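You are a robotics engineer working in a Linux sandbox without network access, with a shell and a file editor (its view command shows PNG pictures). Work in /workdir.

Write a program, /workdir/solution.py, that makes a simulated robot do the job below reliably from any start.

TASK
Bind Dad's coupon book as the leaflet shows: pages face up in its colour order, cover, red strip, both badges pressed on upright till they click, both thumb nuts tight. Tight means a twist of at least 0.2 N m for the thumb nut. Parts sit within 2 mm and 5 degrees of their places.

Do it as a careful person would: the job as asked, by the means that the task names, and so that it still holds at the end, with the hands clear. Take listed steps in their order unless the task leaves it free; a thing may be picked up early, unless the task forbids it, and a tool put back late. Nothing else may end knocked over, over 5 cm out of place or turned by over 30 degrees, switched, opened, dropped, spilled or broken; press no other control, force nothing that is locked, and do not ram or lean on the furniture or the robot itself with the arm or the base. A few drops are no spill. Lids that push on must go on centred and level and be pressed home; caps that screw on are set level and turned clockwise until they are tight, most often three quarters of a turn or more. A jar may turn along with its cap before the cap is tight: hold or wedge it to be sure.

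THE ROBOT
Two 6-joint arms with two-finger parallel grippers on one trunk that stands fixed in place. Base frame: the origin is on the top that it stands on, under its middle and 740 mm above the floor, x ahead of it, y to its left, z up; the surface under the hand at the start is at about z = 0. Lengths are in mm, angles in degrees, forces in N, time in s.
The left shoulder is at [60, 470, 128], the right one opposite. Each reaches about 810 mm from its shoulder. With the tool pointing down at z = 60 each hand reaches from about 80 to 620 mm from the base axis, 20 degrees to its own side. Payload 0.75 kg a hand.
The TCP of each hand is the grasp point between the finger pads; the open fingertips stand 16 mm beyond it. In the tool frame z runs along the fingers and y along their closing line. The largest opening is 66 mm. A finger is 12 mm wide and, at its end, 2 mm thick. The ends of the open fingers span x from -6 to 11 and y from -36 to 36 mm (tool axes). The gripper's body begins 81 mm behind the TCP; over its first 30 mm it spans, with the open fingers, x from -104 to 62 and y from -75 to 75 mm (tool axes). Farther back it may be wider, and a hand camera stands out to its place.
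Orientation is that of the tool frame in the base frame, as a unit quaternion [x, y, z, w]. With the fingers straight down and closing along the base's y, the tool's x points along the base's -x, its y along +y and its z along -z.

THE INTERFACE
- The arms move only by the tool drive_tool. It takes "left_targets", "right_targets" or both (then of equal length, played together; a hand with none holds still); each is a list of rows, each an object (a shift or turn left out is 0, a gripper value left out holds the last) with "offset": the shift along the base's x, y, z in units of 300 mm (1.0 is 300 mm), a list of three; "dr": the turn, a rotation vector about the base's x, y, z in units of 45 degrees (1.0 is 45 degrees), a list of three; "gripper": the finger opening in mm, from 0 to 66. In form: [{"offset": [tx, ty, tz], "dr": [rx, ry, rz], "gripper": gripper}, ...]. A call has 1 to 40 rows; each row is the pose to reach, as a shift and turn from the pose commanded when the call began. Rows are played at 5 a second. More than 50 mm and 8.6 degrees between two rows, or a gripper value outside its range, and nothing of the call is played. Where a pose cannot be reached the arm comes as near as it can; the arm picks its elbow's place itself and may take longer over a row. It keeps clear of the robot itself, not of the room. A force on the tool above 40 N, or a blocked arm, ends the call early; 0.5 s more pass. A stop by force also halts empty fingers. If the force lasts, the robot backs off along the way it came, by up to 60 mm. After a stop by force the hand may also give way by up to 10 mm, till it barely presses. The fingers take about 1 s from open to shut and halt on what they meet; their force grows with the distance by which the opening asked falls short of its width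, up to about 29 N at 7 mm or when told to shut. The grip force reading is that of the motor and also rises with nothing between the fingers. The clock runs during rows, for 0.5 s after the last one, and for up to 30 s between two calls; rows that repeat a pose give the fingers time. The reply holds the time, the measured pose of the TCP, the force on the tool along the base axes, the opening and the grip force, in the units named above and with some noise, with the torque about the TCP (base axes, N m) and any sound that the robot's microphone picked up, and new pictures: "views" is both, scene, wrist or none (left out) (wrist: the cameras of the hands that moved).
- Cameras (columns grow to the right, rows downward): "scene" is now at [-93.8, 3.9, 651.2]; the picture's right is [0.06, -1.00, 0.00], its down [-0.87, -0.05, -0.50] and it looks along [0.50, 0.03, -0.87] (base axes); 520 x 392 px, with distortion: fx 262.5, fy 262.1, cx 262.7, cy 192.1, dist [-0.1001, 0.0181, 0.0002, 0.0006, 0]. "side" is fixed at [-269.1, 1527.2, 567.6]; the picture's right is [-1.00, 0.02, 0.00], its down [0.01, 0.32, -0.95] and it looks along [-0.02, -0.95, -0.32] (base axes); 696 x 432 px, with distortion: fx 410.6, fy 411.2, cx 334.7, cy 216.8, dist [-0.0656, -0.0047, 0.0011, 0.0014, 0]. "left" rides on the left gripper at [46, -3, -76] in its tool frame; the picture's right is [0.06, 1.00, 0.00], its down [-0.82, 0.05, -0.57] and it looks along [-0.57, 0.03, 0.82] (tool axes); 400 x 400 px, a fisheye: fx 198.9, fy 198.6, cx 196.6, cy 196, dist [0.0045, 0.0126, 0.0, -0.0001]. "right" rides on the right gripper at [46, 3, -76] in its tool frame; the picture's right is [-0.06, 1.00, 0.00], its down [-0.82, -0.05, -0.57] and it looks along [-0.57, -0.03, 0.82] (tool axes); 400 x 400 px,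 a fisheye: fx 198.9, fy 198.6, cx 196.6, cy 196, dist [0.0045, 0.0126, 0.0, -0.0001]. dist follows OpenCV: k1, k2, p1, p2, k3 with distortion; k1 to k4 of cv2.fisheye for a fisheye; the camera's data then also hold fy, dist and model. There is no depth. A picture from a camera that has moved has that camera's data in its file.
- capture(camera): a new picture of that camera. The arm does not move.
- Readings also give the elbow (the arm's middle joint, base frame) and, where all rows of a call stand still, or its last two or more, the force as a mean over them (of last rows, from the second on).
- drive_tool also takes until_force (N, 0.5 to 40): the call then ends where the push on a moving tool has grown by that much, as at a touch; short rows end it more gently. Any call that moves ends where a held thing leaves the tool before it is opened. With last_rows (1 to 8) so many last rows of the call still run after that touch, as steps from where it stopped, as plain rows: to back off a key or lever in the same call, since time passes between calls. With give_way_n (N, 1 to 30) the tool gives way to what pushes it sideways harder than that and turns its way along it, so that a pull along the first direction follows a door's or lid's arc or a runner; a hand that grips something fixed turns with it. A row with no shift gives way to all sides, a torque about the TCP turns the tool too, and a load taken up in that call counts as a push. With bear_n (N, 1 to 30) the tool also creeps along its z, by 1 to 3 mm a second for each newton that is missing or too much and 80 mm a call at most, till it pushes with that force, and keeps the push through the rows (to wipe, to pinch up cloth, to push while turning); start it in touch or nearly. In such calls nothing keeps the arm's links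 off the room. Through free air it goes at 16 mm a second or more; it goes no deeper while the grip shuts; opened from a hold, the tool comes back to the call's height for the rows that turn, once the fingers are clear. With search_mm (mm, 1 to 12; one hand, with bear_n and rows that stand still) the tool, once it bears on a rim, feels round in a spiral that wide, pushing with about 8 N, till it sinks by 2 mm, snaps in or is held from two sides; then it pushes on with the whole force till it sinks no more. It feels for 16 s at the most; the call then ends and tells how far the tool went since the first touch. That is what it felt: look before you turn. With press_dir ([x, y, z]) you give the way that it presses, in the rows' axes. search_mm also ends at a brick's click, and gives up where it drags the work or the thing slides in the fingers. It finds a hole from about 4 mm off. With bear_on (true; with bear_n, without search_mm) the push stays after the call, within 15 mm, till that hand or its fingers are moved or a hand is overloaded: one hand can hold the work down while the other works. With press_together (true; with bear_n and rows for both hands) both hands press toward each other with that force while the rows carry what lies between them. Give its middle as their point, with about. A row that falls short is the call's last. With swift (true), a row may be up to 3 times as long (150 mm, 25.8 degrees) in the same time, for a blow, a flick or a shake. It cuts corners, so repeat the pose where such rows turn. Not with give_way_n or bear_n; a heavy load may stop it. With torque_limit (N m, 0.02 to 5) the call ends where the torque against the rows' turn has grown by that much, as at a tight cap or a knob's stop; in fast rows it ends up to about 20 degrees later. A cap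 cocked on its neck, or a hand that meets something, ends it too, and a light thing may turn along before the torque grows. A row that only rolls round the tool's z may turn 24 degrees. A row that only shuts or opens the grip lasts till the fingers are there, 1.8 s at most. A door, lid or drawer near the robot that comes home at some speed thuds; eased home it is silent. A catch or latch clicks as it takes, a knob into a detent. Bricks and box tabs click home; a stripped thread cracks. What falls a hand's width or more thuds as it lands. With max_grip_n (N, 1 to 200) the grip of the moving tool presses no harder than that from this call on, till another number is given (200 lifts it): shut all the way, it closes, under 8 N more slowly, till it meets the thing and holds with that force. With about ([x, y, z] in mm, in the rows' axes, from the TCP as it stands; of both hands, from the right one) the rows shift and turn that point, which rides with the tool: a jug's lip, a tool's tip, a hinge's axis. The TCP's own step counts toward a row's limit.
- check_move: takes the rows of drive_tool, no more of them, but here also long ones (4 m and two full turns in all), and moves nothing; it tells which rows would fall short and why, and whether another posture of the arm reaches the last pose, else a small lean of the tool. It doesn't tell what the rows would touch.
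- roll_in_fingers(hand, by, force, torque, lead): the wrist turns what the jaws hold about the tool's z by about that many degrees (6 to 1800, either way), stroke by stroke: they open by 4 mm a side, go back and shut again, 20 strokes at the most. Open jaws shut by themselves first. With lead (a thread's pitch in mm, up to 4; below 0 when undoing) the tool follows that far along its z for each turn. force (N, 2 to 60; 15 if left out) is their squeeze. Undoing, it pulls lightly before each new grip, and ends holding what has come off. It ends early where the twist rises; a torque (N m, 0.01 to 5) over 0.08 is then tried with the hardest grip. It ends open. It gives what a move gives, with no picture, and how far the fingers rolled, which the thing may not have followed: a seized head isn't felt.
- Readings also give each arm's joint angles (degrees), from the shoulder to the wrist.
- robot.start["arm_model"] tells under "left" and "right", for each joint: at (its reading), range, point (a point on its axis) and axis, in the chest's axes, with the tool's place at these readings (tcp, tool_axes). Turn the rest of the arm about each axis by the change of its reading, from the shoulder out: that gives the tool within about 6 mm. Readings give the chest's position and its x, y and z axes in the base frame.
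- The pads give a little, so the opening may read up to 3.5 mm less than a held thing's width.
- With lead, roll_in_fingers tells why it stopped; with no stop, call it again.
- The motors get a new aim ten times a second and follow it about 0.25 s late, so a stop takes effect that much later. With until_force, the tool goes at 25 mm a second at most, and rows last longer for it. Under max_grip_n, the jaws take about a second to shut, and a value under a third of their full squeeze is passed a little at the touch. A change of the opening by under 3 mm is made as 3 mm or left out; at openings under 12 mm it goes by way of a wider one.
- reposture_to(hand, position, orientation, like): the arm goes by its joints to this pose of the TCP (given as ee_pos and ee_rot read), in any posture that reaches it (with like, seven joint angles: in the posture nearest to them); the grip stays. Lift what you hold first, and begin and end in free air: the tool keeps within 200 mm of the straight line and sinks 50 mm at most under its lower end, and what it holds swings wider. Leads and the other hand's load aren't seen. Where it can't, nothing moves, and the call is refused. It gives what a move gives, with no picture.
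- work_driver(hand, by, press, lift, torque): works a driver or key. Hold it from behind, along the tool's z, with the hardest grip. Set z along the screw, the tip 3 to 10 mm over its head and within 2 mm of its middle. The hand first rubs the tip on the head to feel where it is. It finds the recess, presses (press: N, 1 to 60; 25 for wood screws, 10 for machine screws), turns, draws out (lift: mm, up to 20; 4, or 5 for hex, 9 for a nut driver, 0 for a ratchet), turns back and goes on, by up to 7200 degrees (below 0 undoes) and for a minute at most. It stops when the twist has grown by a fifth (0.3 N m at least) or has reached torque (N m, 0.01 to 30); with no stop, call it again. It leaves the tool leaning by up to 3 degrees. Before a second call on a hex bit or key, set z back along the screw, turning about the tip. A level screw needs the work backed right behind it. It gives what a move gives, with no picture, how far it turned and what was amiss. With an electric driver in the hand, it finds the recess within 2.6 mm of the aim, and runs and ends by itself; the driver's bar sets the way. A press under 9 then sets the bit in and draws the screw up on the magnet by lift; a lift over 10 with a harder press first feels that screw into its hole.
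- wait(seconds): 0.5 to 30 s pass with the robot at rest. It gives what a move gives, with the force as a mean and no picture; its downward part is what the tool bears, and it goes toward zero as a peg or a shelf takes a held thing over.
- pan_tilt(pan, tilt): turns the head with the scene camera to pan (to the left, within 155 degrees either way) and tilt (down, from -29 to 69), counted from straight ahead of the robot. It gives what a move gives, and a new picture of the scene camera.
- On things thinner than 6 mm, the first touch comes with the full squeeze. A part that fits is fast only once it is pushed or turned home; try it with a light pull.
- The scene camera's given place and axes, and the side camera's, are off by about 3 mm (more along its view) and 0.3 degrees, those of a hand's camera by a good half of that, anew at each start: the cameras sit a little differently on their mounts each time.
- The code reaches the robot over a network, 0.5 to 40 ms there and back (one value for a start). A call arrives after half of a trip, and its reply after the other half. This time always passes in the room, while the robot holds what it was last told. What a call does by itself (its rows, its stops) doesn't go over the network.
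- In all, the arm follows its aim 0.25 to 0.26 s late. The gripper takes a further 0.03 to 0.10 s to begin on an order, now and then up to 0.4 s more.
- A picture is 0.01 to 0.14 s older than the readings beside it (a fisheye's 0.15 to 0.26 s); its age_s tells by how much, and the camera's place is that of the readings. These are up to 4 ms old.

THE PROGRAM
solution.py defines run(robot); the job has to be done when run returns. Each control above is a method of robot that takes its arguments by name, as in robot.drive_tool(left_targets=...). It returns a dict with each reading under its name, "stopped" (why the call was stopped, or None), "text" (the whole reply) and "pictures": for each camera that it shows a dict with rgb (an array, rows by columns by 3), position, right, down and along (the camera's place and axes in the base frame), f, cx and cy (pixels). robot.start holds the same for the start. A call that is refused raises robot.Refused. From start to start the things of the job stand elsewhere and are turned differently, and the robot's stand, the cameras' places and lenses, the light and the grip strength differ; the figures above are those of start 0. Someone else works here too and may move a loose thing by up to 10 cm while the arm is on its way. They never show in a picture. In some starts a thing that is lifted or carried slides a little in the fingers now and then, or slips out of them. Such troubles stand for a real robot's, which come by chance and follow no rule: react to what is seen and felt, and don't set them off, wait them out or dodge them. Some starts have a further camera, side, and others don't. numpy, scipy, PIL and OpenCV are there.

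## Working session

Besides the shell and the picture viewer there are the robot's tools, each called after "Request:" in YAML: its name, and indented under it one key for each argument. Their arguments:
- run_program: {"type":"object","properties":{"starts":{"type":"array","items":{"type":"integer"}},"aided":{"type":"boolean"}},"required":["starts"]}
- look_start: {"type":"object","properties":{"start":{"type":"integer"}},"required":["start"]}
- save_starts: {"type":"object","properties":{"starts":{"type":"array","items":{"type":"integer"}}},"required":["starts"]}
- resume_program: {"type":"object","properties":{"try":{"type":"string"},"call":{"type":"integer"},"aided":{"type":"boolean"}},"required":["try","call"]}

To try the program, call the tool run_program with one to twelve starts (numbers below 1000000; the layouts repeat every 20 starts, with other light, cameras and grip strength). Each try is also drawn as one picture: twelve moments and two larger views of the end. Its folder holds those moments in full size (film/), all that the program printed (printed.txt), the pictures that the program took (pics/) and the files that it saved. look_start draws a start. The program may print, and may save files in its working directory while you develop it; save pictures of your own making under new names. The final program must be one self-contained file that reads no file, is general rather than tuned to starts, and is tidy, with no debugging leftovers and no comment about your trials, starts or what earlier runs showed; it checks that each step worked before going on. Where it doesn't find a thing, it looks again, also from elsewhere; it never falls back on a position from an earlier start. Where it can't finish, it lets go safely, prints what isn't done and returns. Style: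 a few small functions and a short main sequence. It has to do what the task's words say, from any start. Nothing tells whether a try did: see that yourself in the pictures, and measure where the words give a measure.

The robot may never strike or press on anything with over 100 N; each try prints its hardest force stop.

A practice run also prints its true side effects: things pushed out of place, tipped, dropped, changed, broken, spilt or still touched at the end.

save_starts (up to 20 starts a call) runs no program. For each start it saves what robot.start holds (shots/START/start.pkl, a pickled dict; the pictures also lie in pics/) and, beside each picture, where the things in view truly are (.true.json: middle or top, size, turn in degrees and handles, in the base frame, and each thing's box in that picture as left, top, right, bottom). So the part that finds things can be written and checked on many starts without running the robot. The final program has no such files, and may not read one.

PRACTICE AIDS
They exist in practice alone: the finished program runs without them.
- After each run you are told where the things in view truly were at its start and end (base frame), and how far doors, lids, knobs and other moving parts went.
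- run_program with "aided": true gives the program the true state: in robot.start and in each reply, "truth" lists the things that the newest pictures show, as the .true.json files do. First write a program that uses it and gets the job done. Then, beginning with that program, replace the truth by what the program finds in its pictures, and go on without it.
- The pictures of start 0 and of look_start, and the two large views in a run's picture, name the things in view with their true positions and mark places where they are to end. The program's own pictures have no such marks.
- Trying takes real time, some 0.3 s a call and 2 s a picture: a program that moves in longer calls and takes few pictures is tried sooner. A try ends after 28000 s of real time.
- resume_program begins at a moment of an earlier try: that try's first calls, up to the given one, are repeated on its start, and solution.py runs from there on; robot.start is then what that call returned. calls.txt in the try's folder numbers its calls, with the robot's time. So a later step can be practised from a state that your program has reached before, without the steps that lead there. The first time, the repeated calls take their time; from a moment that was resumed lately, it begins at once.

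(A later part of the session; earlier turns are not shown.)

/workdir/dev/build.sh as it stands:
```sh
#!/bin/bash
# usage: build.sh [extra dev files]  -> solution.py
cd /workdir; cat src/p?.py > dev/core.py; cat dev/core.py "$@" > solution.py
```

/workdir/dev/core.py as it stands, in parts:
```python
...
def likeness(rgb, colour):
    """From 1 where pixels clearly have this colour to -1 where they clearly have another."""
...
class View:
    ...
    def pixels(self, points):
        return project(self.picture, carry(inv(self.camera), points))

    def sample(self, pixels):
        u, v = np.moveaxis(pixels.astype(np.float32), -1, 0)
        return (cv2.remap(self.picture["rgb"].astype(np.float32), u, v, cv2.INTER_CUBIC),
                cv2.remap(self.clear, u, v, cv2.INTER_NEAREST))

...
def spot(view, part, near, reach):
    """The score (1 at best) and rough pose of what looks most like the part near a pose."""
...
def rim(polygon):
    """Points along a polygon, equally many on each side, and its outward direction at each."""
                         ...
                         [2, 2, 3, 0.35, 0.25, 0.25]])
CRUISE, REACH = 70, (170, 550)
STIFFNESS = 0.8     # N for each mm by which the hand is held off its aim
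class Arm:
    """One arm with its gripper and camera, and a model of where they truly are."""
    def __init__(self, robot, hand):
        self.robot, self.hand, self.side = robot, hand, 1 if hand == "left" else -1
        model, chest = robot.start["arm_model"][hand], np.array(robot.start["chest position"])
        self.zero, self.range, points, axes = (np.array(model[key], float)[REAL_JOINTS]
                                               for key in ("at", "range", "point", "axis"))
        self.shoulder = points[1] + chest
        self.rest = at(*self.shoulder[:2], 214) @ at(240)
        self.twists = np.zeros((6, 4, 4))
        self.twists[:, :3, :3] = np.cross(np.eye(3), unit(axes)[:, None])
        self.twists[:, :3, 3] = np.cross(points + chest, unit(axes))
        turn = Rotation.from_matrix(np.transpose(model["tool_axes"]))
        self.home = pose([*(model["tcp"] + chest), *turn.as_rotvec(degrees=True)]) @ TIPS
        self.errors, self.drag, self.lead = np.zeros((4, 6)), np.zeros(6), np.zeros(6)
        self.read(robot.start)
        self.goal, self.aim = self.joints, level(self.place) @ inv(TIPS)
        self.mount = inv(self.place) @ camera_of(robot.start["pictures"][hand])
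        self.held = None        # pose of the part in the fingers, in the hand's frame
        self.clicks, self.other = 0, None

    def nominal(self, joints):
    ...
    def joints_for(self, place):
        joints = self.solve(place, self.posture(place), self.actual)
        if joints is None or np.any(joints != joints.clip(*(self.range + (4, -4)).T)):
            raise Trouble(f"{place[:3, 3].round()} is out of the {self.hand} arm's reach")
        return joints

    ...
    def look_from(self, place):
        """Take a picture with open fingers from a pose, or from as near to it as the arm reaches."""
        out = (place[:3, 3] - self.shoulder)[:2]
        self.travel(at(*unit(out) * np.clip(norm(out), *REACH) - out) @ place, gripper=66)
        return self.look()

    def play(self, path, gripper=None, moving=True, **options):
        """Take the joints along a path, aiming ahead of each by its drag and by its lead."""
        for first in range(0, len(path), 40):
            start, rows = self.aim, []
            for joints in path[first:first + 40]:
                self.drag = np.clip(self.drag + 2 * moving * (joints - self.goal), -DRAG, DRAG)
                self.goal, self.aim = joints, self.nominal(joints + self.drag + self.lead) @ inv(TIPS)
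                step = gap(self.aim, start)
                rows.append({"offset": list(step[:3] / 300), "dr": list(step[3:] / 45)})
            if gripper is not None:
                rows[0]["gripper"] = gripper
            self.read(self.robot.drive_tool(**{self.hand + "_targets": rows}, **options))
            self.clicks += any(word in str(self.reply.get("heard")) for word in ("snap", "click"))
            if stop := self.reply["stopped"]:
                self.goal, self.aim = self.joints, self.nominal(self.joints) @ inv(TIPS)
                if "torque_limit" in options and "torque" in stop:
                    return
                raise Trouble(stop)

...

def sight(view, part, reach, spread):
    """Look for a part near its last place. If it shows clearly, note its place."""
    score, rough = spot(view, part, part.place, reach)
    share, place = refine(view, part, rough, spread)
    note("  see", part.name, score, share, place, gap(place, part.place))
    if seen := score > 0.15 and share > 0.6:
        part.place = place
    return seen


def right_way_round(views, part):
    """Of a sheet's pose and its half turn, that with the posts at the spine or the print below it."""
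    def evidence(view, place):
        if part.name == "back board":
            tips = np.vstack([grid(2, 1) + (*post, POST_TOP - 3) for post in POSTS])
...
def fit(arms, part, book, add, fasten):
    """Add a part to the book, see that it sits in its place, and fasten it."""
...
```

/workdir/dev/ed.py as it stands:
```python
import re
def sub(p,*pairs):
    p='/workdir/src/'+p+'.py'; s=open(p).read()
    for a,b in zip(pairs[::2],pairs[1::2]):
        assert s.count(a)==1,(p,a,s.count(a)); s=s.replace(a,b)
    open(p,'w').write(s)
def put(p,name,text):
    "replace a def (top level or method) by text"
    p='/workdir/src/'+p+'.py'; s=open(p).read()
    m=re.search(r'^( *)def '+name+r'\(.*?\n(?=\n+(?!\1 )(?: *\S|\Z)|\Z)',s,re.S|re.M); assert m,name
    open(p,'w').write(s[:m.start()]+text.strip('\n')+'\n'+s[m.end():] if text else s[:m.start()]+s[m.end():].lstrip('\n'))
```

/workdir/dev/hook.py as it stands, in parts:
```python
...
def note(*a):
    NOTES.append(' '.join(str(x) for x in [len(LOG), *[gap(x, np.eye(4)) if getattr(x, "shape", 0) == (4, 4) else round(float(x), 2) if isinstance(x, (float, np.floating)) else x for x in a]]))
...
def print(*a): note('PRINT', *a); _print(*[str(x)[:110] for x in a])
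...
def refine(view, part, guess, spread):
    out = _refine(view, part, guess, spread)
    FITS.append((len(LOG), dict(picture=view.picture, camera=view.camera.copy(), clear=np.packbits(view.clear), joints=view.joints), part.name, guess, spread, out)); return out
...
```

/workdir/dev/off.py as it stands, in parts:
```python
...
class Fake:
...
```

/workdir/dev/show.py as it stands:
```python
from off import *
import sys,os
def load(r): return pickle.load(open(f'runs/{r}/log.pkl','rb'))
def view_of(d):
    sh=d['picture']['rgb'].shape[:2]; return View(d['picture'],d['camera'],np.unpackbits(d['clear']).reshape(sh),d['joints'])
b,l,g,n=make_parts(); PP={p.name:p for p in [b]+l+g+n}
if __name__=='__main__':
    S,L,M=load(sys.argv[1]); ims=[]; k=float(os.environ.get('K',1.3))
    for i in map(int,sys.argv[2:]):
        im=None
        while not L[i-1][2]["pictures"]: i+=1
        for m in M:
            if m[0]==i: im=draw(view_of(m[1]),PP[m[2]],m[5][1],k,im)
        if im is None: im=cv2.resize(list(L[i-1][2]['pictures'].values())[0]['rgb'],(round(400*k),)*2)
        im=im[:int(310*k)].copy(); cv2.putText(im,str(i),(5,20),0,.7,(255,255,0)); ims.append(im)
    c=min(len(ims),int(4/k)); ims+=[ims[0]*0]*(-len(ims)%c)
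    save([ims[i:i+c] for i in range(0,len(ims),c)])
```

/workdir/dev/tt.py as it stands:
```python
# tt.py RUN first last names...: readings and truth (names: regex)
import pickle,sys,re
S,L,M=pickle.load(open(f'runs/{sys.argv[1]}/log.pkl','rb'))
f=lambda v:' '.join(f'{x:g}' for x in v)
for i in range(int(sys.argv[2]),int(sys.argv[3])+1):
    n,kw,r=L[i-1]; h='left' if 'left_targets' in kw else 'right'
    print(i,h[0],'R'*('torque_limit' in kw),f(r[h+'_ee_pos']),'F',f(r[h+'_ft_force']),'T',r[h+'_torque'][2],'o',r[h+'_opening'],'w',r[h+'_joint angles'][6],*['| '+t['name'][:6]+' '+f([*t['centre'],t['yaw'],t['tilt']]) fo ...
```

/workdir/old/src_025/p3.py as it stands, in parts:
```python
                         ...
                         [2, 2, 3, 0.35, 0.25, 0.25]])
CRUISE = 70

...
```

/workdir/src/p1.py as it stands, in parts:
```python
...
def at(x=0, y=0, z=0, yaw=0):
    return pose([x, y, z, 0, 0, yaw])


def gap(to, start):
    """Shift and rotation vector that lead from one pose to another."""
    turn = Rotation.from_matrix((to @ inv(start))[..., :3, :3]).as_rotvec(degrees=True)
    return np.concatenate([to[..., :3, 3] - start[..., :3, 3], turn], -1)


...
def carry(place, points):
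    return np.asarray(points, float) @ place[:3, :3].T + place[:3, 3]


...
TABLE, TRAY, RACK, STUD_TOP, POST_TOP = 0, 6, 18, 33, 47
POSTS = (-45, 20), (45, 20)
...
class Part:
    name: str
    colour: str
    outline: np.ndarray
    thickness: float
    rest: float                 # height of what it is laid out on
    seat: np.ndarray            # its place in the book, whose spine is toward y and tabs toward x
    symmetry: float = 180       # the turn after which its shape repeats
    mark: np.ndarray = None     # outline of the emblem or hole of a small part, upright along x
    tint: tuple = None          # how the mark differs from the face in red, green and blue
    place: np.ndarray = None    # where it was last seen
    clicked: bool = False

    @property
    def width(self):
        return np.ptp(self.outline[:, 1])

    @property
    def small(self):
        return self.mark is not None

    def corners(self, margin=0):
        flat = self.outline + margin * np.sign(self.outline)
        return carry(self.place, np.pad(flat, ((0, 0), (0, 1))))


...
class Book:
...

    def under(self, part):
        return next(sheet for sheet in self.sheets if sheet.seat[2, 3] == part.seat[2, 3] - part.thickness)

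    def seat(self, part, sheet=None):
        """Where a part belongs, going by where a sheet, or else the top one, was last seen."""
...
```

View /workdir/v/a.png

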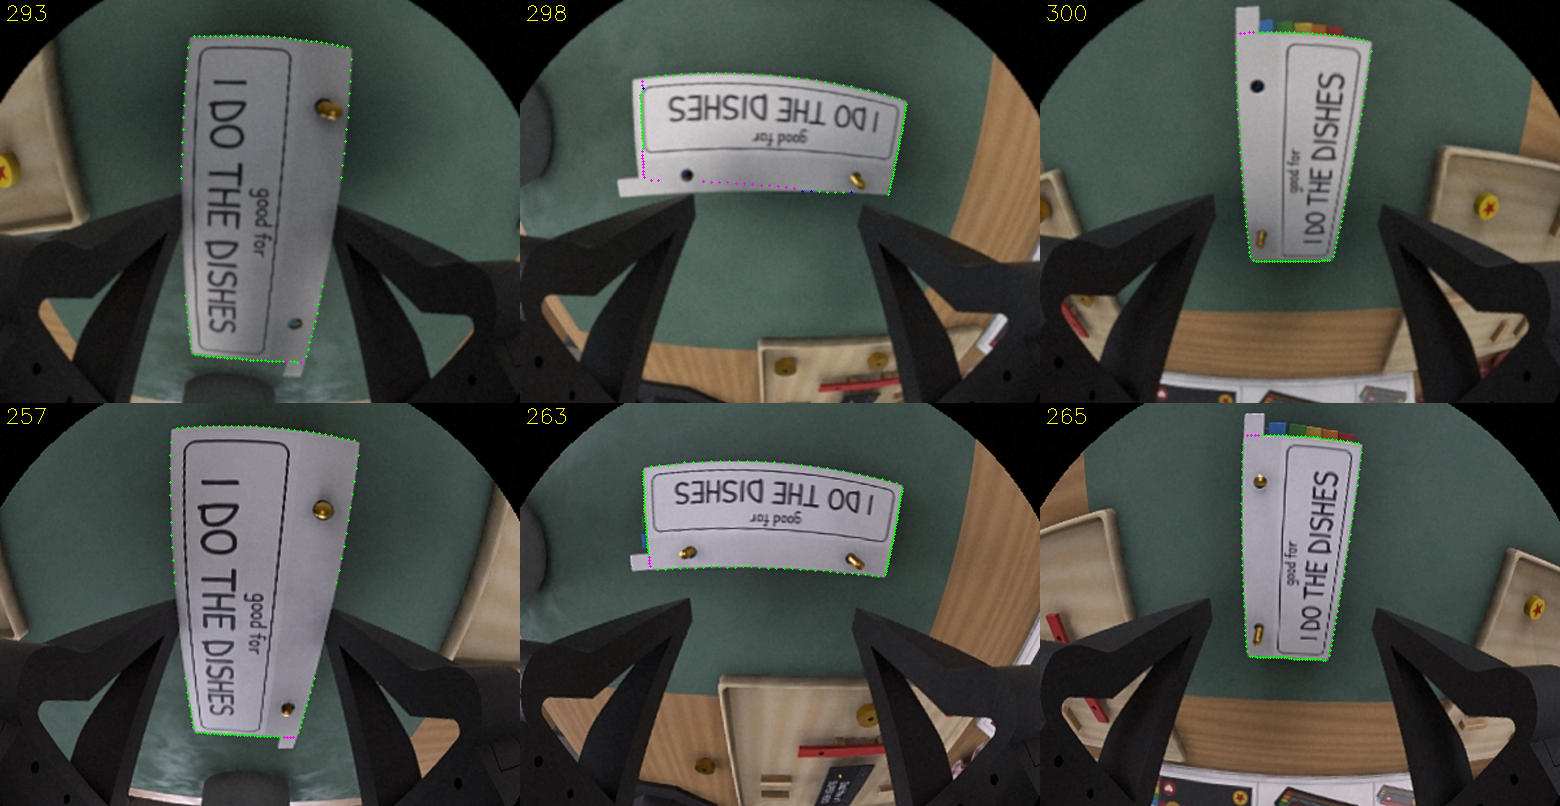

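```bash
cd /workdir && for s in 21 26 27 28 30 31; do echo "== $s"; grep "rolled\|STOPPED\|twisted" runs/028_start$s/notes.txt | python3 -c "
import sys,re
o=''
for l in sys.stdin:
    if 'rolled' in l:
        n=re.findall(r'-?[\d.]+',l); o+=f' {n[6]}/{n[7]}'+(f'@{float(n[8]):.0f}' if abs(float(n[8]))<160 else '')
    elif 'STOPPED' in l: o+=' S'
    else: o+=' TW'+l.split('twisted')[1].replace(', ',' ').replace('0.','.')
print(o)"; done; grep -m1 "STOPPED.*torque" runs/028_start21/notes.txt;  grep rolled runs/028_start28/notes.txt | cut -c1-5 | tr '\n' ' '
```

```text
== 21
 13.2/0.09 5.6/0.01 6.1/0.08 7.3/0.02 11.8/0.09 8.5/0.01 S -2.6/-0.04@-6 S S 0.0/-0.11 TW [.24 .14 .02 .07 .35 .33 .42 .5]
 6.5/0.0 11.1/0.04 12.4/0.05 12.9/-0.01 13.1/-0.02 6.8/0.03 S 1.7/-0.23@29 TW [.15 .06 .17 .23 .29 .34 .39 .42]

== 26
 8.6/0.02 7.8/-0.01 6.8/-0.01 7.3/-0.02 8.9/0.04 8.2/0.02 S 0.3/-0.13@24 TW [.1 -.08 .03 .24 .29 .38 .41]
 9.6/0.17 7.2/0.08 9.0/0.05 8.7/0.12 7.6/0.12 8.8/0.12 10.7/0.09 S 0.1/-0.16@65 S 0.0/-0.2@-157 S 0.1/-0.11@-137 S -0.2/0.02
== 27
 7.5/0.06 8.3/0.0 5.8/0.04 8.8/0.04 8.2/0.07 9.2/0.09 S 0.9/-0.13@36 TW [.12 .03 .02 -.04 .22 .3 .41 .35 .35 .4]
 S
== 28
 8.9/0.06 10.4/0.05 7.4/0.01 8.2/0.01 7.4/0.05 7.5/-0.01 7.1/0.21 S -0.9/-0.12@-121 S -1.2/-0.08@-158
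== 30
 10.2/0.03 9.8/0.01 10.5/0.05 9.9/0.08 10.3/0.04 9.8/0.06 S 2.3/-0.19@-38 TW [.32 .26 .14 -.05 .0 .16 .3 .35 .37 .36 .41]
 9.3/0.06 9.9/0.07 9.0/0.07 9.9/0.03 6.2/0.07 7.2/0.08 S -2.0/-0.12@-124 TW [-.02 .07 .29 .29 .38 .4]

== 31
 S 11.5/0.11 10.0/0.1 7.1/0.07 7.0/0.08 9.9/0.11 8.4/0.13 S -0.5/-0.12@16 TW [.33 .34 .39 .41]
 9.4/0.09 6.2/0.11 7.1/0.06 5.5/0.1 7.6/0.09 11.6/0.13 S -1.2/-0.24@-136 S 0.5/-0.15@-154 TW [.06 .13 .21 .26 .31 .33 .34 .43 .49]

543 STOPPED stopped in row 13 (right hand): the torque grew by the amount asked; the commanded pose is now the measured one
475   489   501   513   525   537   549   566   669   
```

```bash
cd /workdir && for s in 20 21 22 23 24 25 26 27 28 30 31 32; do grep "PRINT\|STOPPED\|TEXT" runs/028_start$s/notes.txt | grep -v "torque grew\|snap\|click" | sed "s/^/$s: /" | cut -c1-150 | head -7; done
```

```text
20: 142 PRINT Not done: back board, red page, orange page, yellow page, green page, blue page, white page, cover, strip, star badge, heart badge, firs
21: 570 STOPPED stopped in row 4 (right hand): the held thing left the tool; the commanded pose is now the measured one
21: 572 PRINT first thumb nut: stopped in row 4 (right hand): the held thing left the tool; the commanded pose is now the measured one
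21: 778 PRINT The book is bound.
22: 360 PRINT white page: the blue page is not to be seen
22: 420 PRINT white page: the blue page is not to be seen
22: 480 PRINT white page: the blue page is not to be seen
22: 540 PRINT white page: the blue page is not to be seen
22: 540 PRINT Not done: white page, cover, strip, star badge, heart badge, first thumb nut, second thumb nut (the white page does not get into its pla
23: 426 PRINT heart badge: the book has moved
23: 450 PRINT heart badge: the book has moved
23: 474 PRINT heart badge: the book has moved
23: 497 PRINT heart badge: the book has moved
23: 502 PRINT Not done: heart badge, first thumb nut, second thumb nut (the heart badge does not get into its place).
24: 69 PRINT red page: the book has moved
24: 92 PRINT red page: the book has moved
24: 115 PRINT red page: the book has moved
24: 139 PRINT red page: the book has moved
24: 163 PRINT red page: the book has moved
24: 168 PRINT Not done: red page, orange page, yellow page, green page, blue page, white page, cover, strip, star badge, heart badge, first thumb nut,
25: 394 PRINT white page: the blue page is not to be seen
25: 454 PRINT white page: the blue page is not to be seen
25: 514 PRINT white page: the blue page is not to be seen
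25: 574 PRINT white page: the blue page is not to be seen
25: 574 PRINT Not done: white page, cover, strip, star badge, heart badge, first thumb nut, second thumb nut (the white page does not get into its pla
26: 426 PRINT star badge: the book has moved
26: 683 PRINT second thumb nut: the fingers missed the second thumb nut
26: 834 PRINT second thumb nut: [289.  15. 208.] is out of the right arm's reach
26: 863 PRINT second thumb nut: [289.  15. 208.] is out of the right arm's reach
26: 892 PRINT second thumb nut: [289.  15. 208.] is out of the right arm's reach
26: 920 PRINT second thumb nut: [289.  15. 208.] is out of the right arm's reach
26: 920 PRINT Not done: second thumb nut (the second thumb nut does not get into its place).
27: 726 PRINT second thumb nut: the book has moved
27: 728 STOPPED stopped in row 1 (right hand): the force on the tool passed its limit at 43 N (the readings are from after the stop); the commanded po
27: 790 PRINT second thumb nut: the strip is not to be seen
27: 851 PRINT second thumb nut: the book has moved
27: 875 PRINT second thumb nut: the book has moved
27: 898 PRINT second thumb nut: the book has moved
27: 903 PRINT Not done: second thumb nut (the second thumb nut does not get into its place).
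28: 623 PRINT first thumb nut: [450. -27. 127.] is out of the left arm's reach
28: 647 PRINT first thumb nut: the fingers missed the first thumb nut
28: 685 PRINT first thumb nut: [452.  -5. 128.] is out of the left arm's reach
28: 705 PRINT first thumb nut: the fingers missed the first thumb nut
28: 722 PRINT first thumb nut: the fingers missed the first thumb nut
28: 724 PRINT Not done: first thumb nut, second thumb nut (the first thumb nut does not get into its place).
30: 786 PRINT The book is bound.
31: 401 PRINT star badge: the book has moved
31: 499 STOPPED stopped in row 4 (right hand): the force on the tool passed its limit at 40 N (the readings are from after the stop); the commanded po
31: 499 PRINT heart badge: stopped in row 4 (right hand): the force on the tool passed its limit at 40 N (the readings are from after the stop); the c
31: 585 TEXT heard: pop
31: 927 PRINT second thumb nut: the book has moved
31: 982 PRINT The book is bound.
32: 488 PRINT heart badge: the book has moved
32: 512 PRINT heart badge: the book has moved
32: 536 PRINT heart badge: the book has moved
32: 560 PRINT heart badge: the book has moved
32: 565 PRINT Not done: heart badge, first thumb nut, second thumb nut (the heart badge does not get into its place).
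```

```bash
cd /workdir && python3 dev/tt.py 028_start21 556 573 nut strip | cut -c1-170; awk '$1>=556 && $1<=573' runs/028_start21/notes.txt | grep -v settle | cut -c1-150; echo; awk '$1>=812 && $1<=834' runs/028_start26/notes.txt | grep -v settle | cut -c1-150; echo; awk '$1>=908 && $1<=927' runs/028_start31/notes.txt | grep -v "settle\|sink" | cut -c1-150;  python3 dev/tt.py 028_start31 583 586 heart | cut -c1-170; python3 dev/tt.py 028_start31 917 926 star | cut -c1-170
```

```text
556 r  282.1 -33 59.3 F 0.4 1.5 4.8 T 0.03 o 40.2 w 45.9 | spine  236 -30 31 -1 0 | thumb  281 -30 41 -45 0
557 r  281.9 -33 58.9 F 0.1 -0.6 2.5 T 0.02 o 23.8 w 45.8 | spine  236 -30 31 -1 0 | thumb  281 -30 41 -45 0
558 l  162.9 33 64.7 F -0.9 8.9 2.6 T 0.25 o 65.9 w -89.8 | spine  236 -29 31 -1 0 | thumb  281 -30 41 -45 0
559 l  162.9 33 64.7 F -0.9 8.8 2.1 T 0.23 o 65.9 w -89.8 | spine  236 -29 31 -1 0 | thumb  281 -30 41 -45 0
560 l  177.7 9.5 52.1 F -1 9.5 2.8 T 0.26 o 0.0 w -89.0 | spine  236 -29 31 -1 0 | thumb  281 -30 41 -45 0
561 l  178.7 5.5 51.5 F -2.4 6.6 18.2 T 0.09 o 0.0 w -83.2 | spine  237 -31 31 0 0 | thumb  282 -31 41 -44 0
562 l  179.3 4.9 51.8 F -2.3 4.4 11.6 T 0.23 o 0.0 w -83.4 | spine  237 -31 31 0 0 | thumb  282 -31 41 -44 0
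563 r  283 -33.3 58.8 F -4.2 -10.5 1.7 T 0.29 o 23.8 w 49.5 | spine  237 -31 31 0 0 | thumb  282 -31 41 -48 0
564 r  282.9 -33.3 58.8 F -3.8 -9.1 2.4 T 0.24 o 23.8 w 54.6 | spine  237 -31 31 0 0 | thumb  282 -31 41 -53 0
565 r  282.8 -33.7 58.8 F -4.5 -10.5 1.3 T 0.36 o 23.8 w 58.9 | spine  237 -31 31 0 0 | thumb  282 -31 41 -57 0
566 r  282.3 -33.7 58.9 F -4 -10.6 1.3 T 0.37 o 23.8 w 64.1 | spine  237 -32 31 0 0 | thumb  282 -32 41 -60 0
567 r  281.7 -33.7 59.1 F -4.9 -11.1 1.5 T 0.28 o 24.2 w 69.6 | spine  237 -32 31 0 0 | thumb  282 -32 41 -61 0
568 r  273.7 -30.9 57.9 F -7 -7.5 2.5 T 0.0 o 18.3 w 76.3 | spine  237 -32 31 0 0 | thumb  282 -32 41 -61 0
569 r  273.1 -30.1 57.9 F -4.7 -4 3.2 T 0.03 o 16.8 w 81.0 | spine  238 -32 31 0 0 | thumb  283 -32 41 -61 0
570 r  270.6 -29 58.2 F -0.8 -2.8 -1.7 T 0.01 o 0.0 w 86.1 | spine  240 -31 31 0 0 | thumb  285 -31 41 -61 0
571 l  136.3 53.4 146.9 F -0.2 -9.5 -2.9 T -0.2 o 0.0 w -99.4 | spine  240 -31 31 0 0 | thumb  285 -31 41 -61 0
572 l  302.3 466.3 241.5 F -6.3 -0.1 -5.9 T 0.0 o 0.0 w 2.6 | spine  240 -31 31 0 0 | thumb  285 -31 41 -61 0
573 r  269.4 -31 53.2 F 2.8 8.5 1.9 T 0.0 o 35.9 w 86.5 | spine  240 -31 31 0 0 | thumb  285 -31 41 -61 0
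557  gripped first thumb nut 23.8 [  0.93   0.53   7.02   0.26   1.12 -17.55]
559   see heart badge 0.66 1.0 [181.45  -2.38  37.96  -0.2   -0.03 -88.81] [-1.65 -2.09  1.48 -0.15  0.11  0.2 ]
560    sink 20.5 -1.5 2.8
561    sink 20.11 12.11 18.2
562    bear 11 [-2.3, 4.4, 11.6] [180.73  -7.09  43.39]
562   steadied [  -0.72   -4.7     5.43   18.51  -53.53 -133.22] [ 85.    15.96 116.88 -70.11  24.67 -83.19]
570 STOPPED stopped in row 4 (right hand): the held thing left the tool; the commanded pose is now the measured one
572 PRINT first thumb nut: stopped in row 4 (right hand): the held thing left the tool; the commanded pose is now the measured one

815   see second thumb nut 0.61 0.96 [191.33 -40.05  46.83  -0.     0.01   0.12] [ 0.78 -0.45 -0.32 -0.    0.01  0.12]
818    sink 14.99 -0.33 1.9
819    sink 2.56 1.25 4.8
821  gripped second thumb nut 24.4 [ -1.23   0.01   7.76   0.43   0.23 122.13]
822    bear 11 [0.7, 3.9, 13.7] [191.49 -41.18  38.84]
823 STOPPED stopped in row 18 (right hand): the torque grew by the amount asked; the commanded pose is now the measured one
823   rolled [193.04 -41.9   36.33] [-0.4, 1.3, 0.1] -0.16 65.16
824    bear 3 [1.2, 7.5, 12.1] [193.23 -41.68  35.74]
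828   see star badge 0.21 0.53 [267.13 -21.54  36.19  -0.     0.   -78.91] [-22.11 -36.41  -5.06   0.     0.    11.71]
830   see star badge 0.11 0.0 [ 345.5    38.26   41.26   -0.     -0.   -102.62] [ 56.26  23.39   0.     0.     0.   -12.  ]
832   see star badge 0.21 0.37 [283.23 -29.92  39.9    0.     0.   -82.5 ] [ -6.   -44.79  -1.35   0.    -0.     8.12]
834   see star badge 0.13 0.29 [291.14 -42.08  38.63   0.     0.   -91.98] [  1.9  -56.95  -2.62   0.    -0.    -1.36]
834 PRINT second thumb nut: [289.  15. 208.] is out of the right arm's reach
834 ===== second thumb nut right 1808.3

908 STOPPED stopped in row 4 (right hand): the torque grew by the amount asked; the commanded pose is now the measured one
908   rolled [206.37 -14.43  36.92] [-1.5, -4.5, -1.2] -0.24 -136.21
909    bear 3 [0.2, 1.9, 7.7] [206.46 -14.17  36.45]
913   see star badge 0.67 1.0 [ 308.75   -9.81   36.09   -0.      0.   -104.75] [ 13.72 -23.56   0.97   0.     0.   -14.01]
915   see star badge 0.69 1.0 [ 308.11   -9.7    37.5    -0.      0.   -104.89] [-0.63  0.12  1.41 -0.    0.   -0.15]
915  measured star badge 1.0 [308.35  -9.57  37.27] -105.03 [ 0.   -0.01]
917   see second thumb nut 0.61 0.94 [204.49 -15.83  46.56   0.     0.    -0.45] [-1.9  -0.49  0.02  0.    0.   -0.45]
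923  gripped second thumb nut 24.0 [ -1.24  -0.56   6.84   0.02  -0.85 141.33]
925   see star badge 0.23 0.3 [ 287.75  -31.19   32.11    0.11    0.03 -133.13] [-20.6  -21.62  -5.16   0.07  -0.06 -28.11]
927 PRINT second thumb nut: the book has moved
583 l  184 2.9 46 F 0.9 -3.1 21.9 T 0.01 o 20.6 w -5.9 | heart  186 9 33 171 1
584 l  184.2 3.2 45.8 F 1.9 -5.1 31.3 T 0.04 o 20.6 w -6.0 | heart  186 9 33 171 1
585 l  184.4 2.9 46.9 F -1.1 1.9 0.8 T 0.06 o 20.6 w -5.9 | heart  186 9 34 171 1
586 l  184.4 2.9 46.9 F -0.5 1.5 0.5 T 0.01 o 31.6 w -5.9 | heart  186 9 35 170 0
917 r  204.2 -20.7 76.1 F 4.4 13.3 -1.9 T 0.01 o 40.0 w -145.7 | star b 311 -14 34 165 0
918 r  202.9 -21.3 73.2 F 4.5 12.5 -1.7 T 0.02 o 40.0 w -145.7 | star b 311 -14 34 165 0
919 r  202.9 -21.3 73.8 F -0.6 -0.6 2.9 T -0.06 o 40.0 w -145.7 | star b 311 -14 34 165 0
920 r  203.5 -17.8 73.1 F 0.7 0.9 4.5 T -0.01 o 40.0 w -145.1 | star b 311 -14 34 165 0
921 r  203.4 -18.9 59.5 F 0.1 2.1 3.3 T -0.01 o 40.0 w -145.2 | star b 311 -14 34 165 0
922 r  203.3 -18.6 57.7 F -0.6 1 3.6 T -0.05 o 40.0 w -145.2 | star b 311 -14 34 165 0
923 r  203.6 -18.7 57.4 F -0.5 2.7 4.5 T -0.02 o 24.0 w -145.1 | star b 312 -14 33 165 0
924 l  328.6 3.4 68.1 F 1.7 -1.5 3.9 T -0.22 o 0.0 w 75.0 | star b 312 -14 33 165 0
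925 l  328.6 3.4 68 F 1.6 -0.8 4.2 T -0.21 o 0.0 w 75.0 | star b 312 -14 33 165 0
926 l  382.6 51.2 149.2 F -0.2 -0.3 -6.7 T 0.2 o 0.0 w 79.1 | star b 312 -14 33 165 0
```

```bash
cd /workdir && grep -h "heard" runs/028_start*/notes.txt | cut -d' ' -f2- | sort | uniq -c; for s in 21 23 26 27 28 30 31 32; do echo -n "$s: "; grep -A1 "heard" runs/028_start$s/notes.txt | grep -v "^--" | cut -c1-60 | sed 's/TEXT heard://; s/\] \[.*/]/' | tr -s ' ' | tr '\n' ';'; echo; done; awk '$1>=574 && $1<=592' runs/028_start31/notes.txt | grep -v "settle" | cut -c1-150
```

```text
      1 TEXT heard: pop
     17 TEXT heard: snap
21: 374 snap;374 bear 17 [-0.6, 0.1, 17.1];416 snap;416 bear 23 [1.2, 5.2, 20.1];
23: 354 snap;354 bear 23 [-0.8, 2.2, 18.5];399 snap;399 bear 23 [0.0, 1.8, 18.2];
26: 399 snap;399 bear 23 [-1.7, 1.5, 19.8];466 snap;466 held heart badge 1.0 [ 1.28 0.05 5.63 -0.13 0.33 0;
27: 416 snap;416 bear 17 [0.5, 0.7, 13.8];447 snap;447 sink 2.63 7.38 13.7;
28: 390 snap;390 bear 23 [-1.6, 1.1, 24.0];426 snap;426 bear 23 [2.2, 6.9, 25.3];
30: 382 snap;382 sink 2.64 6.63 15.0;419 snap;419 bear 17 [-0.3, 4.1, 15.0];
31: 436 snap;436 bear 17 [-1.1, 2.8, 16.1];584 snap;584 bear 28 [1.9, -5.1, 31.3];585 pop;585 bear 3 [-1.1, 1.9, 0.8];620 snap;620 bear 23 [-1.9, 3.6, 27.3];
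32: 419 snap;419 bear 23 [4.8, -10.0, 23.0];461 snap;461 bear 23 [-1.4, -6.1, 18.6];
578    sink 9.59 0.59 4.4
579    sink 4.11 4.7 10.0
581   held heart badge 0.83 [-0.01 -0.    8.8  -0.1   0.12 -7.53]
581  PROBE heart badge [ 0.13 -1.49 -4.5  -0.31 -0.26 -1.44]
582    bear 17 [1.6, -5.6, 17.0] [186.59  11.13  29.07]
583    bear 23 [0.9, -3.1, 21.9] [186.59  11.04  28.57]
584 TEXT heard: snap
584    bear 28 [1.9, -5.1, 31.3] [186.74  11.31  28.4 ]
584  PRESSED True [186.69  11.4   37.2   -0.16  -0.47 -90.57]
585 TEXT heard: pop
585    bear 3 [-1.1, 1.9, 0.8] [186.96  11.    29.48]
589   see heart badge 0.78 1.0 [186.66  10.81  36.49  -0.    -0.   -99.48] [-0.24 -0.28 -1.78 -0.    0.   -8.91]
591   see heart badge 0.72 1.0 [186.59  11.07  38.29  -0.01  -0.   -98.58] [-0.07  0.26  1.8  -0.    0.    0.9 ]
591  measured heart badge 1.0 [186.6   10.81  37.29] -98.3 [ 0.02 -0.01]
591  SEATED? heart badge [-0.6  -2.64 -2.26  0.    0.   -8.12]
591 ===== heart badge left 1231.4
```

```bash
cd /workdir && cat > dev/moved.py <<'EOF'
import sys,glob,re,numpy as np
vec=lambda l:np.array(l[l.index('[')+1:l.index(']')].split(),float)
for f in sorted(glob.glob(f'runs/{sys.argv[1]}_start*/notes.txt')):
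    first={};done=set()
    for l in open(f):
        m=re.match(r'(\d+) +(scene|measured) ([a-z ]+?) [\d.-]+ \[',l)
        if not m or m[3] in done: continue
        v=vec(l)[:2]
        if m[3] in first and np.linalg.norm(v-first[m[3]])>14: print(f[9:17],m[1],m[2],m[3],first[m[3]],v)
        first[m[3]]=v
        if m[2]=='measured': done.add(m[3])
EOF
python3 dev/moved.py 028; PYTHONPATH=$PYTHONPATH:dev python3 - <<'EOF'
from show import *
S,L,M=load('028_start27')
last=None
for i,(n,k,r) in enumerate(L[:700]):
    T=[t['centre'] for t in r.get('truth',[]) if 'nut' in t['name'] and t['centre'][1]<-230]
    if T and T!=last: print(i+1,r['clock'],T,r['left_ee_pos'],r['right_ee_pos']); last=T
    if i>120: break
A=Arm(Fake(S),'right')
for z in (30,70,100,130,160,190,220):
    for d in range(450,700,5):
        try: A.joints_for(at(60+d*.4,-470+d*.917,z,60))
        except Trouble: print(z,d,end='; '); break
EOF
```

```text
start25/ 3 scene cover [ 258. -108.] [ 360. -430.]
start25/ 3 scene back board [ 370. -440.] [ 272. -112.]
start25/ 19 scene back board [ 272. -112.] [ 370. -436.]
start25/ 19 scene cover [ 360. -430.] [ 258. -108.]
start25/ 19 scene cover [ 258. -108.] [ 360. -430.]
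start25/ 19 scene back board [ 370. -436.] [ 272. -112.]
start27/ 700 measured second thumb nut [ 352. -264.] [ 294.45 -275.31]
start28/ 19 scene first thumb nut [ 346. -167.] [ 293. -165.]
start28/ 19 scene second thumb nut [ 293. -165.] [ 346. -167.]
start31/ 636 measured first thumb nut [ 293. -163.] [ 348.58 -162.76]
start31/ 788 measured second thumb nut [ 351. -162.] [ 290.04 -163.09]
start32/ 19 scene first thumb nut [ 296. -160.] [ 351. -162.]
start32/ 19 scene second thumb nut [ 351. -162.] [ 296. -160.]
1 4.6 [[292.0, -281.0, 13.0], [347.0, -269.0, 13.0]] [297.4, 469.8, 235.8] [296.0, -192.5, 266.3]
30 595; 70 585; 100 580; 130 570; 160 555; 190 540; 220 525; 
```

```bash
cd /workdir && PYTHONPATH=$PYTHONPATH:dev python3 - <<'EOF'
from ed import *
sub('p1','''    def corners(self, margin=0):''','''    @property
    def travel(self):
        """How far above its seat the part meets the tip of its posts or stud."""
        return (STUD_TOP if "badge" in self.name else POST_TOP) + self.thickness - self.seat[2, 3]

    def lift(self, seat):
        """How far above a seat the part is at its highest hole."""
        holes = [(0, 0, 0)] if self.small else [(x, y - self.seat[1, 3], 0) for x, y in POSTS]
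        return carry(self.place, holes)[:, 2].max() - seat[2, 3]

    def corners(self, margin=0):''',
'''    def under(self, part):''','''    @property
    def fittings(self):
        return [part for part in self.bound if part.small]

    def under(self, part):''')
sub('p3','CRUISE, REACH = 70, (170, 550)','CRUISE = 70',
"np.clip(norm(out), *REACH)","np.clip(norm(out), 170, 600 - place[2, 3] / 2)",
'''        self.clicks, self.other = 0, None
''','''        self.idling = [0.1]     # torques that the wrist has read while it turned freely
        self.clicks, self.other = 0, None
''',
'''            self.clicks += any(word in str(self.reply.get("heard")) for word in ("snap", "click"))
''','''            heard = str(self.reply.get("heard"))
            self.clicks += heard.count("snap") + heard.count("click") - heard.count("pop")
''')
put('p4','sight','''
def sight(view, part, reach, spread):
    """Look for a part at and near its last place. If it shows clearly, note its place."""
    fits = []
    for guess in part.place, spot(view, part, part.place, reach)[1]:
        share, place = refine(view, part, guess, spread)
        rgb, clear = view.sample(view.pixels(carry(place, rim(0.8 * part.outline)[:1])))
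        note("  see", part.name, (likeness(rgb, part.colour) * clear).mean(), share, place, gap(place, part.place))
        if share > 0.6 and (likeness(rgb, part.colour) * clear).sum() > 0:
            fits.append((share, place))
    if fits:
        _, part.place = max(fits, key=lambda fit: fit[0])
    return bool(fits)
''')
EOF
cat > dev/t27.py <<'EOF'
# colour statistics of all accepted sightings
from show import *
import glob,re
from collections import defaultdict
R=defaultdict(list)
for d in sorted(glob.glob('runs/028_start*')):
    S,L,M=load(d[5:]); sees={}
    for l in open(d+'/notes.txt'):
        m=re.match(r'(\d+) +see ([a-z ]+?) ([\d.-]+) ([\d.]+) \[',l)
        if m: sees[int(m[1]),m[2]]=float(m[3])
    for c,v,name,guess,spread,(share,place) in M:
        if (c,name) in sees:
            view=view_of(v); p=PP[name]
            rgb, clear = view.sample(view.pixels(carry(place, rim(0.8 * p.outline)[:1])))
            R[name].append(((likeness(rgb,p.colour)*clear).sum()/max(clear.sum(),1),share,sees[c,name],d[-2:],c))
for k,v in R.items():
    g=sorted(x for x in v if x[1]>.6 and x[2]>.15)
    print(k,len(g),np.percentile([x[0] for x in g],[5,50]),np.percentile([x[1] for x in g],[5,50]),[(round(float(x[0]),2),x[3],x[4]) for x in g[:3]],'vetoed',[(round(float(x[0]),2),x[3],x[4]) for x in v if x[1]>.6 and x[2]<=.15])
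EOF
dev/build.sh dev/hook.py; PYTHONPATH=$PYTHONPATH:dev python3 dev/t27.py
```

```text
back board 109 [0.32 0.86] [0.87 0.96] [(0.24, '24', 148), (0.28, '24', 124), (0.28, '24', 78)] vetoed [(0.2, '24', 139)]
red page 78 [0.8 1. ] [0.89 0.97] [(-0.05, '26', 100), (0.11, '26', 108), (0.51, '23', 98)] vetoed []
orange page 81 [0.66 0.93] [0.94 0.97] [(0.6, '21', 132), (0.61, '28', 137), (0.61, '27', 149)] vetoed []
yellow page 85 [0.85 0.97] [0.92 0.97] [(0.82, '22', 169), (0.83, '28', 184), (0.83, '30', 187)] vetoed []
green page 82 [0.65 0.91] [0.94 0.97] [(0.55, '32', 239), (0.61, '32', 224), (0.63, '26', 211)] vetoed []
blue page 81 [0.76 0.9 ] [0.93 0.97] [(0.7, '25', 279), (0.73, '26', 245), (0.73, '30', 263)] vetoed [(-1.0, '22', 304), (-1.0, '22', 424), (-1.0, '25', 468), (-1.0, '25', 516), (-1.0, '25', 528)]
white page 87 [0.7  0.91] [0.94 0.97] [(0.49, '32', 312), (0.55, '26', 282), (0.63, '32', 324)] vetoed []
cover 56 [0.26 0.78] [0.88 0.99] [(0.13, '26', 357), (0.17, '31', 371), (0.19, '26', 363)] vetoed []
strip 213 [0.06 1.  ] [0.68 1.  ] [(-0.01, '27', 860), (-0.0, '27', 744), (-0.0, '27', 884)] vetoed []
star badge 62 [0.5  0.71] [0.98 1.  ] [(0.44, '26', 380), (0.47, '30', 364), (0.48, '23', 334)] vetoed []
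heart badge 103 [1. 1.] [0.71 1.  ] [(-0.94, '28', 585), (0.68, '28', 595), (0.85, '23', 485)] vetoed []
first thumb nut 102 [0.91 1.  ] [0.82 0.98] [(0.76, '28', 715), (0.83, '28', 639), (0.84, '28', 697)] vetoed []
second thumb nut 83 [1. 1.] [0.93 0.98] [(-0.24, '27', 698), (0.39, '31', 786), (1.0, '31', 820)] vetoed []
```

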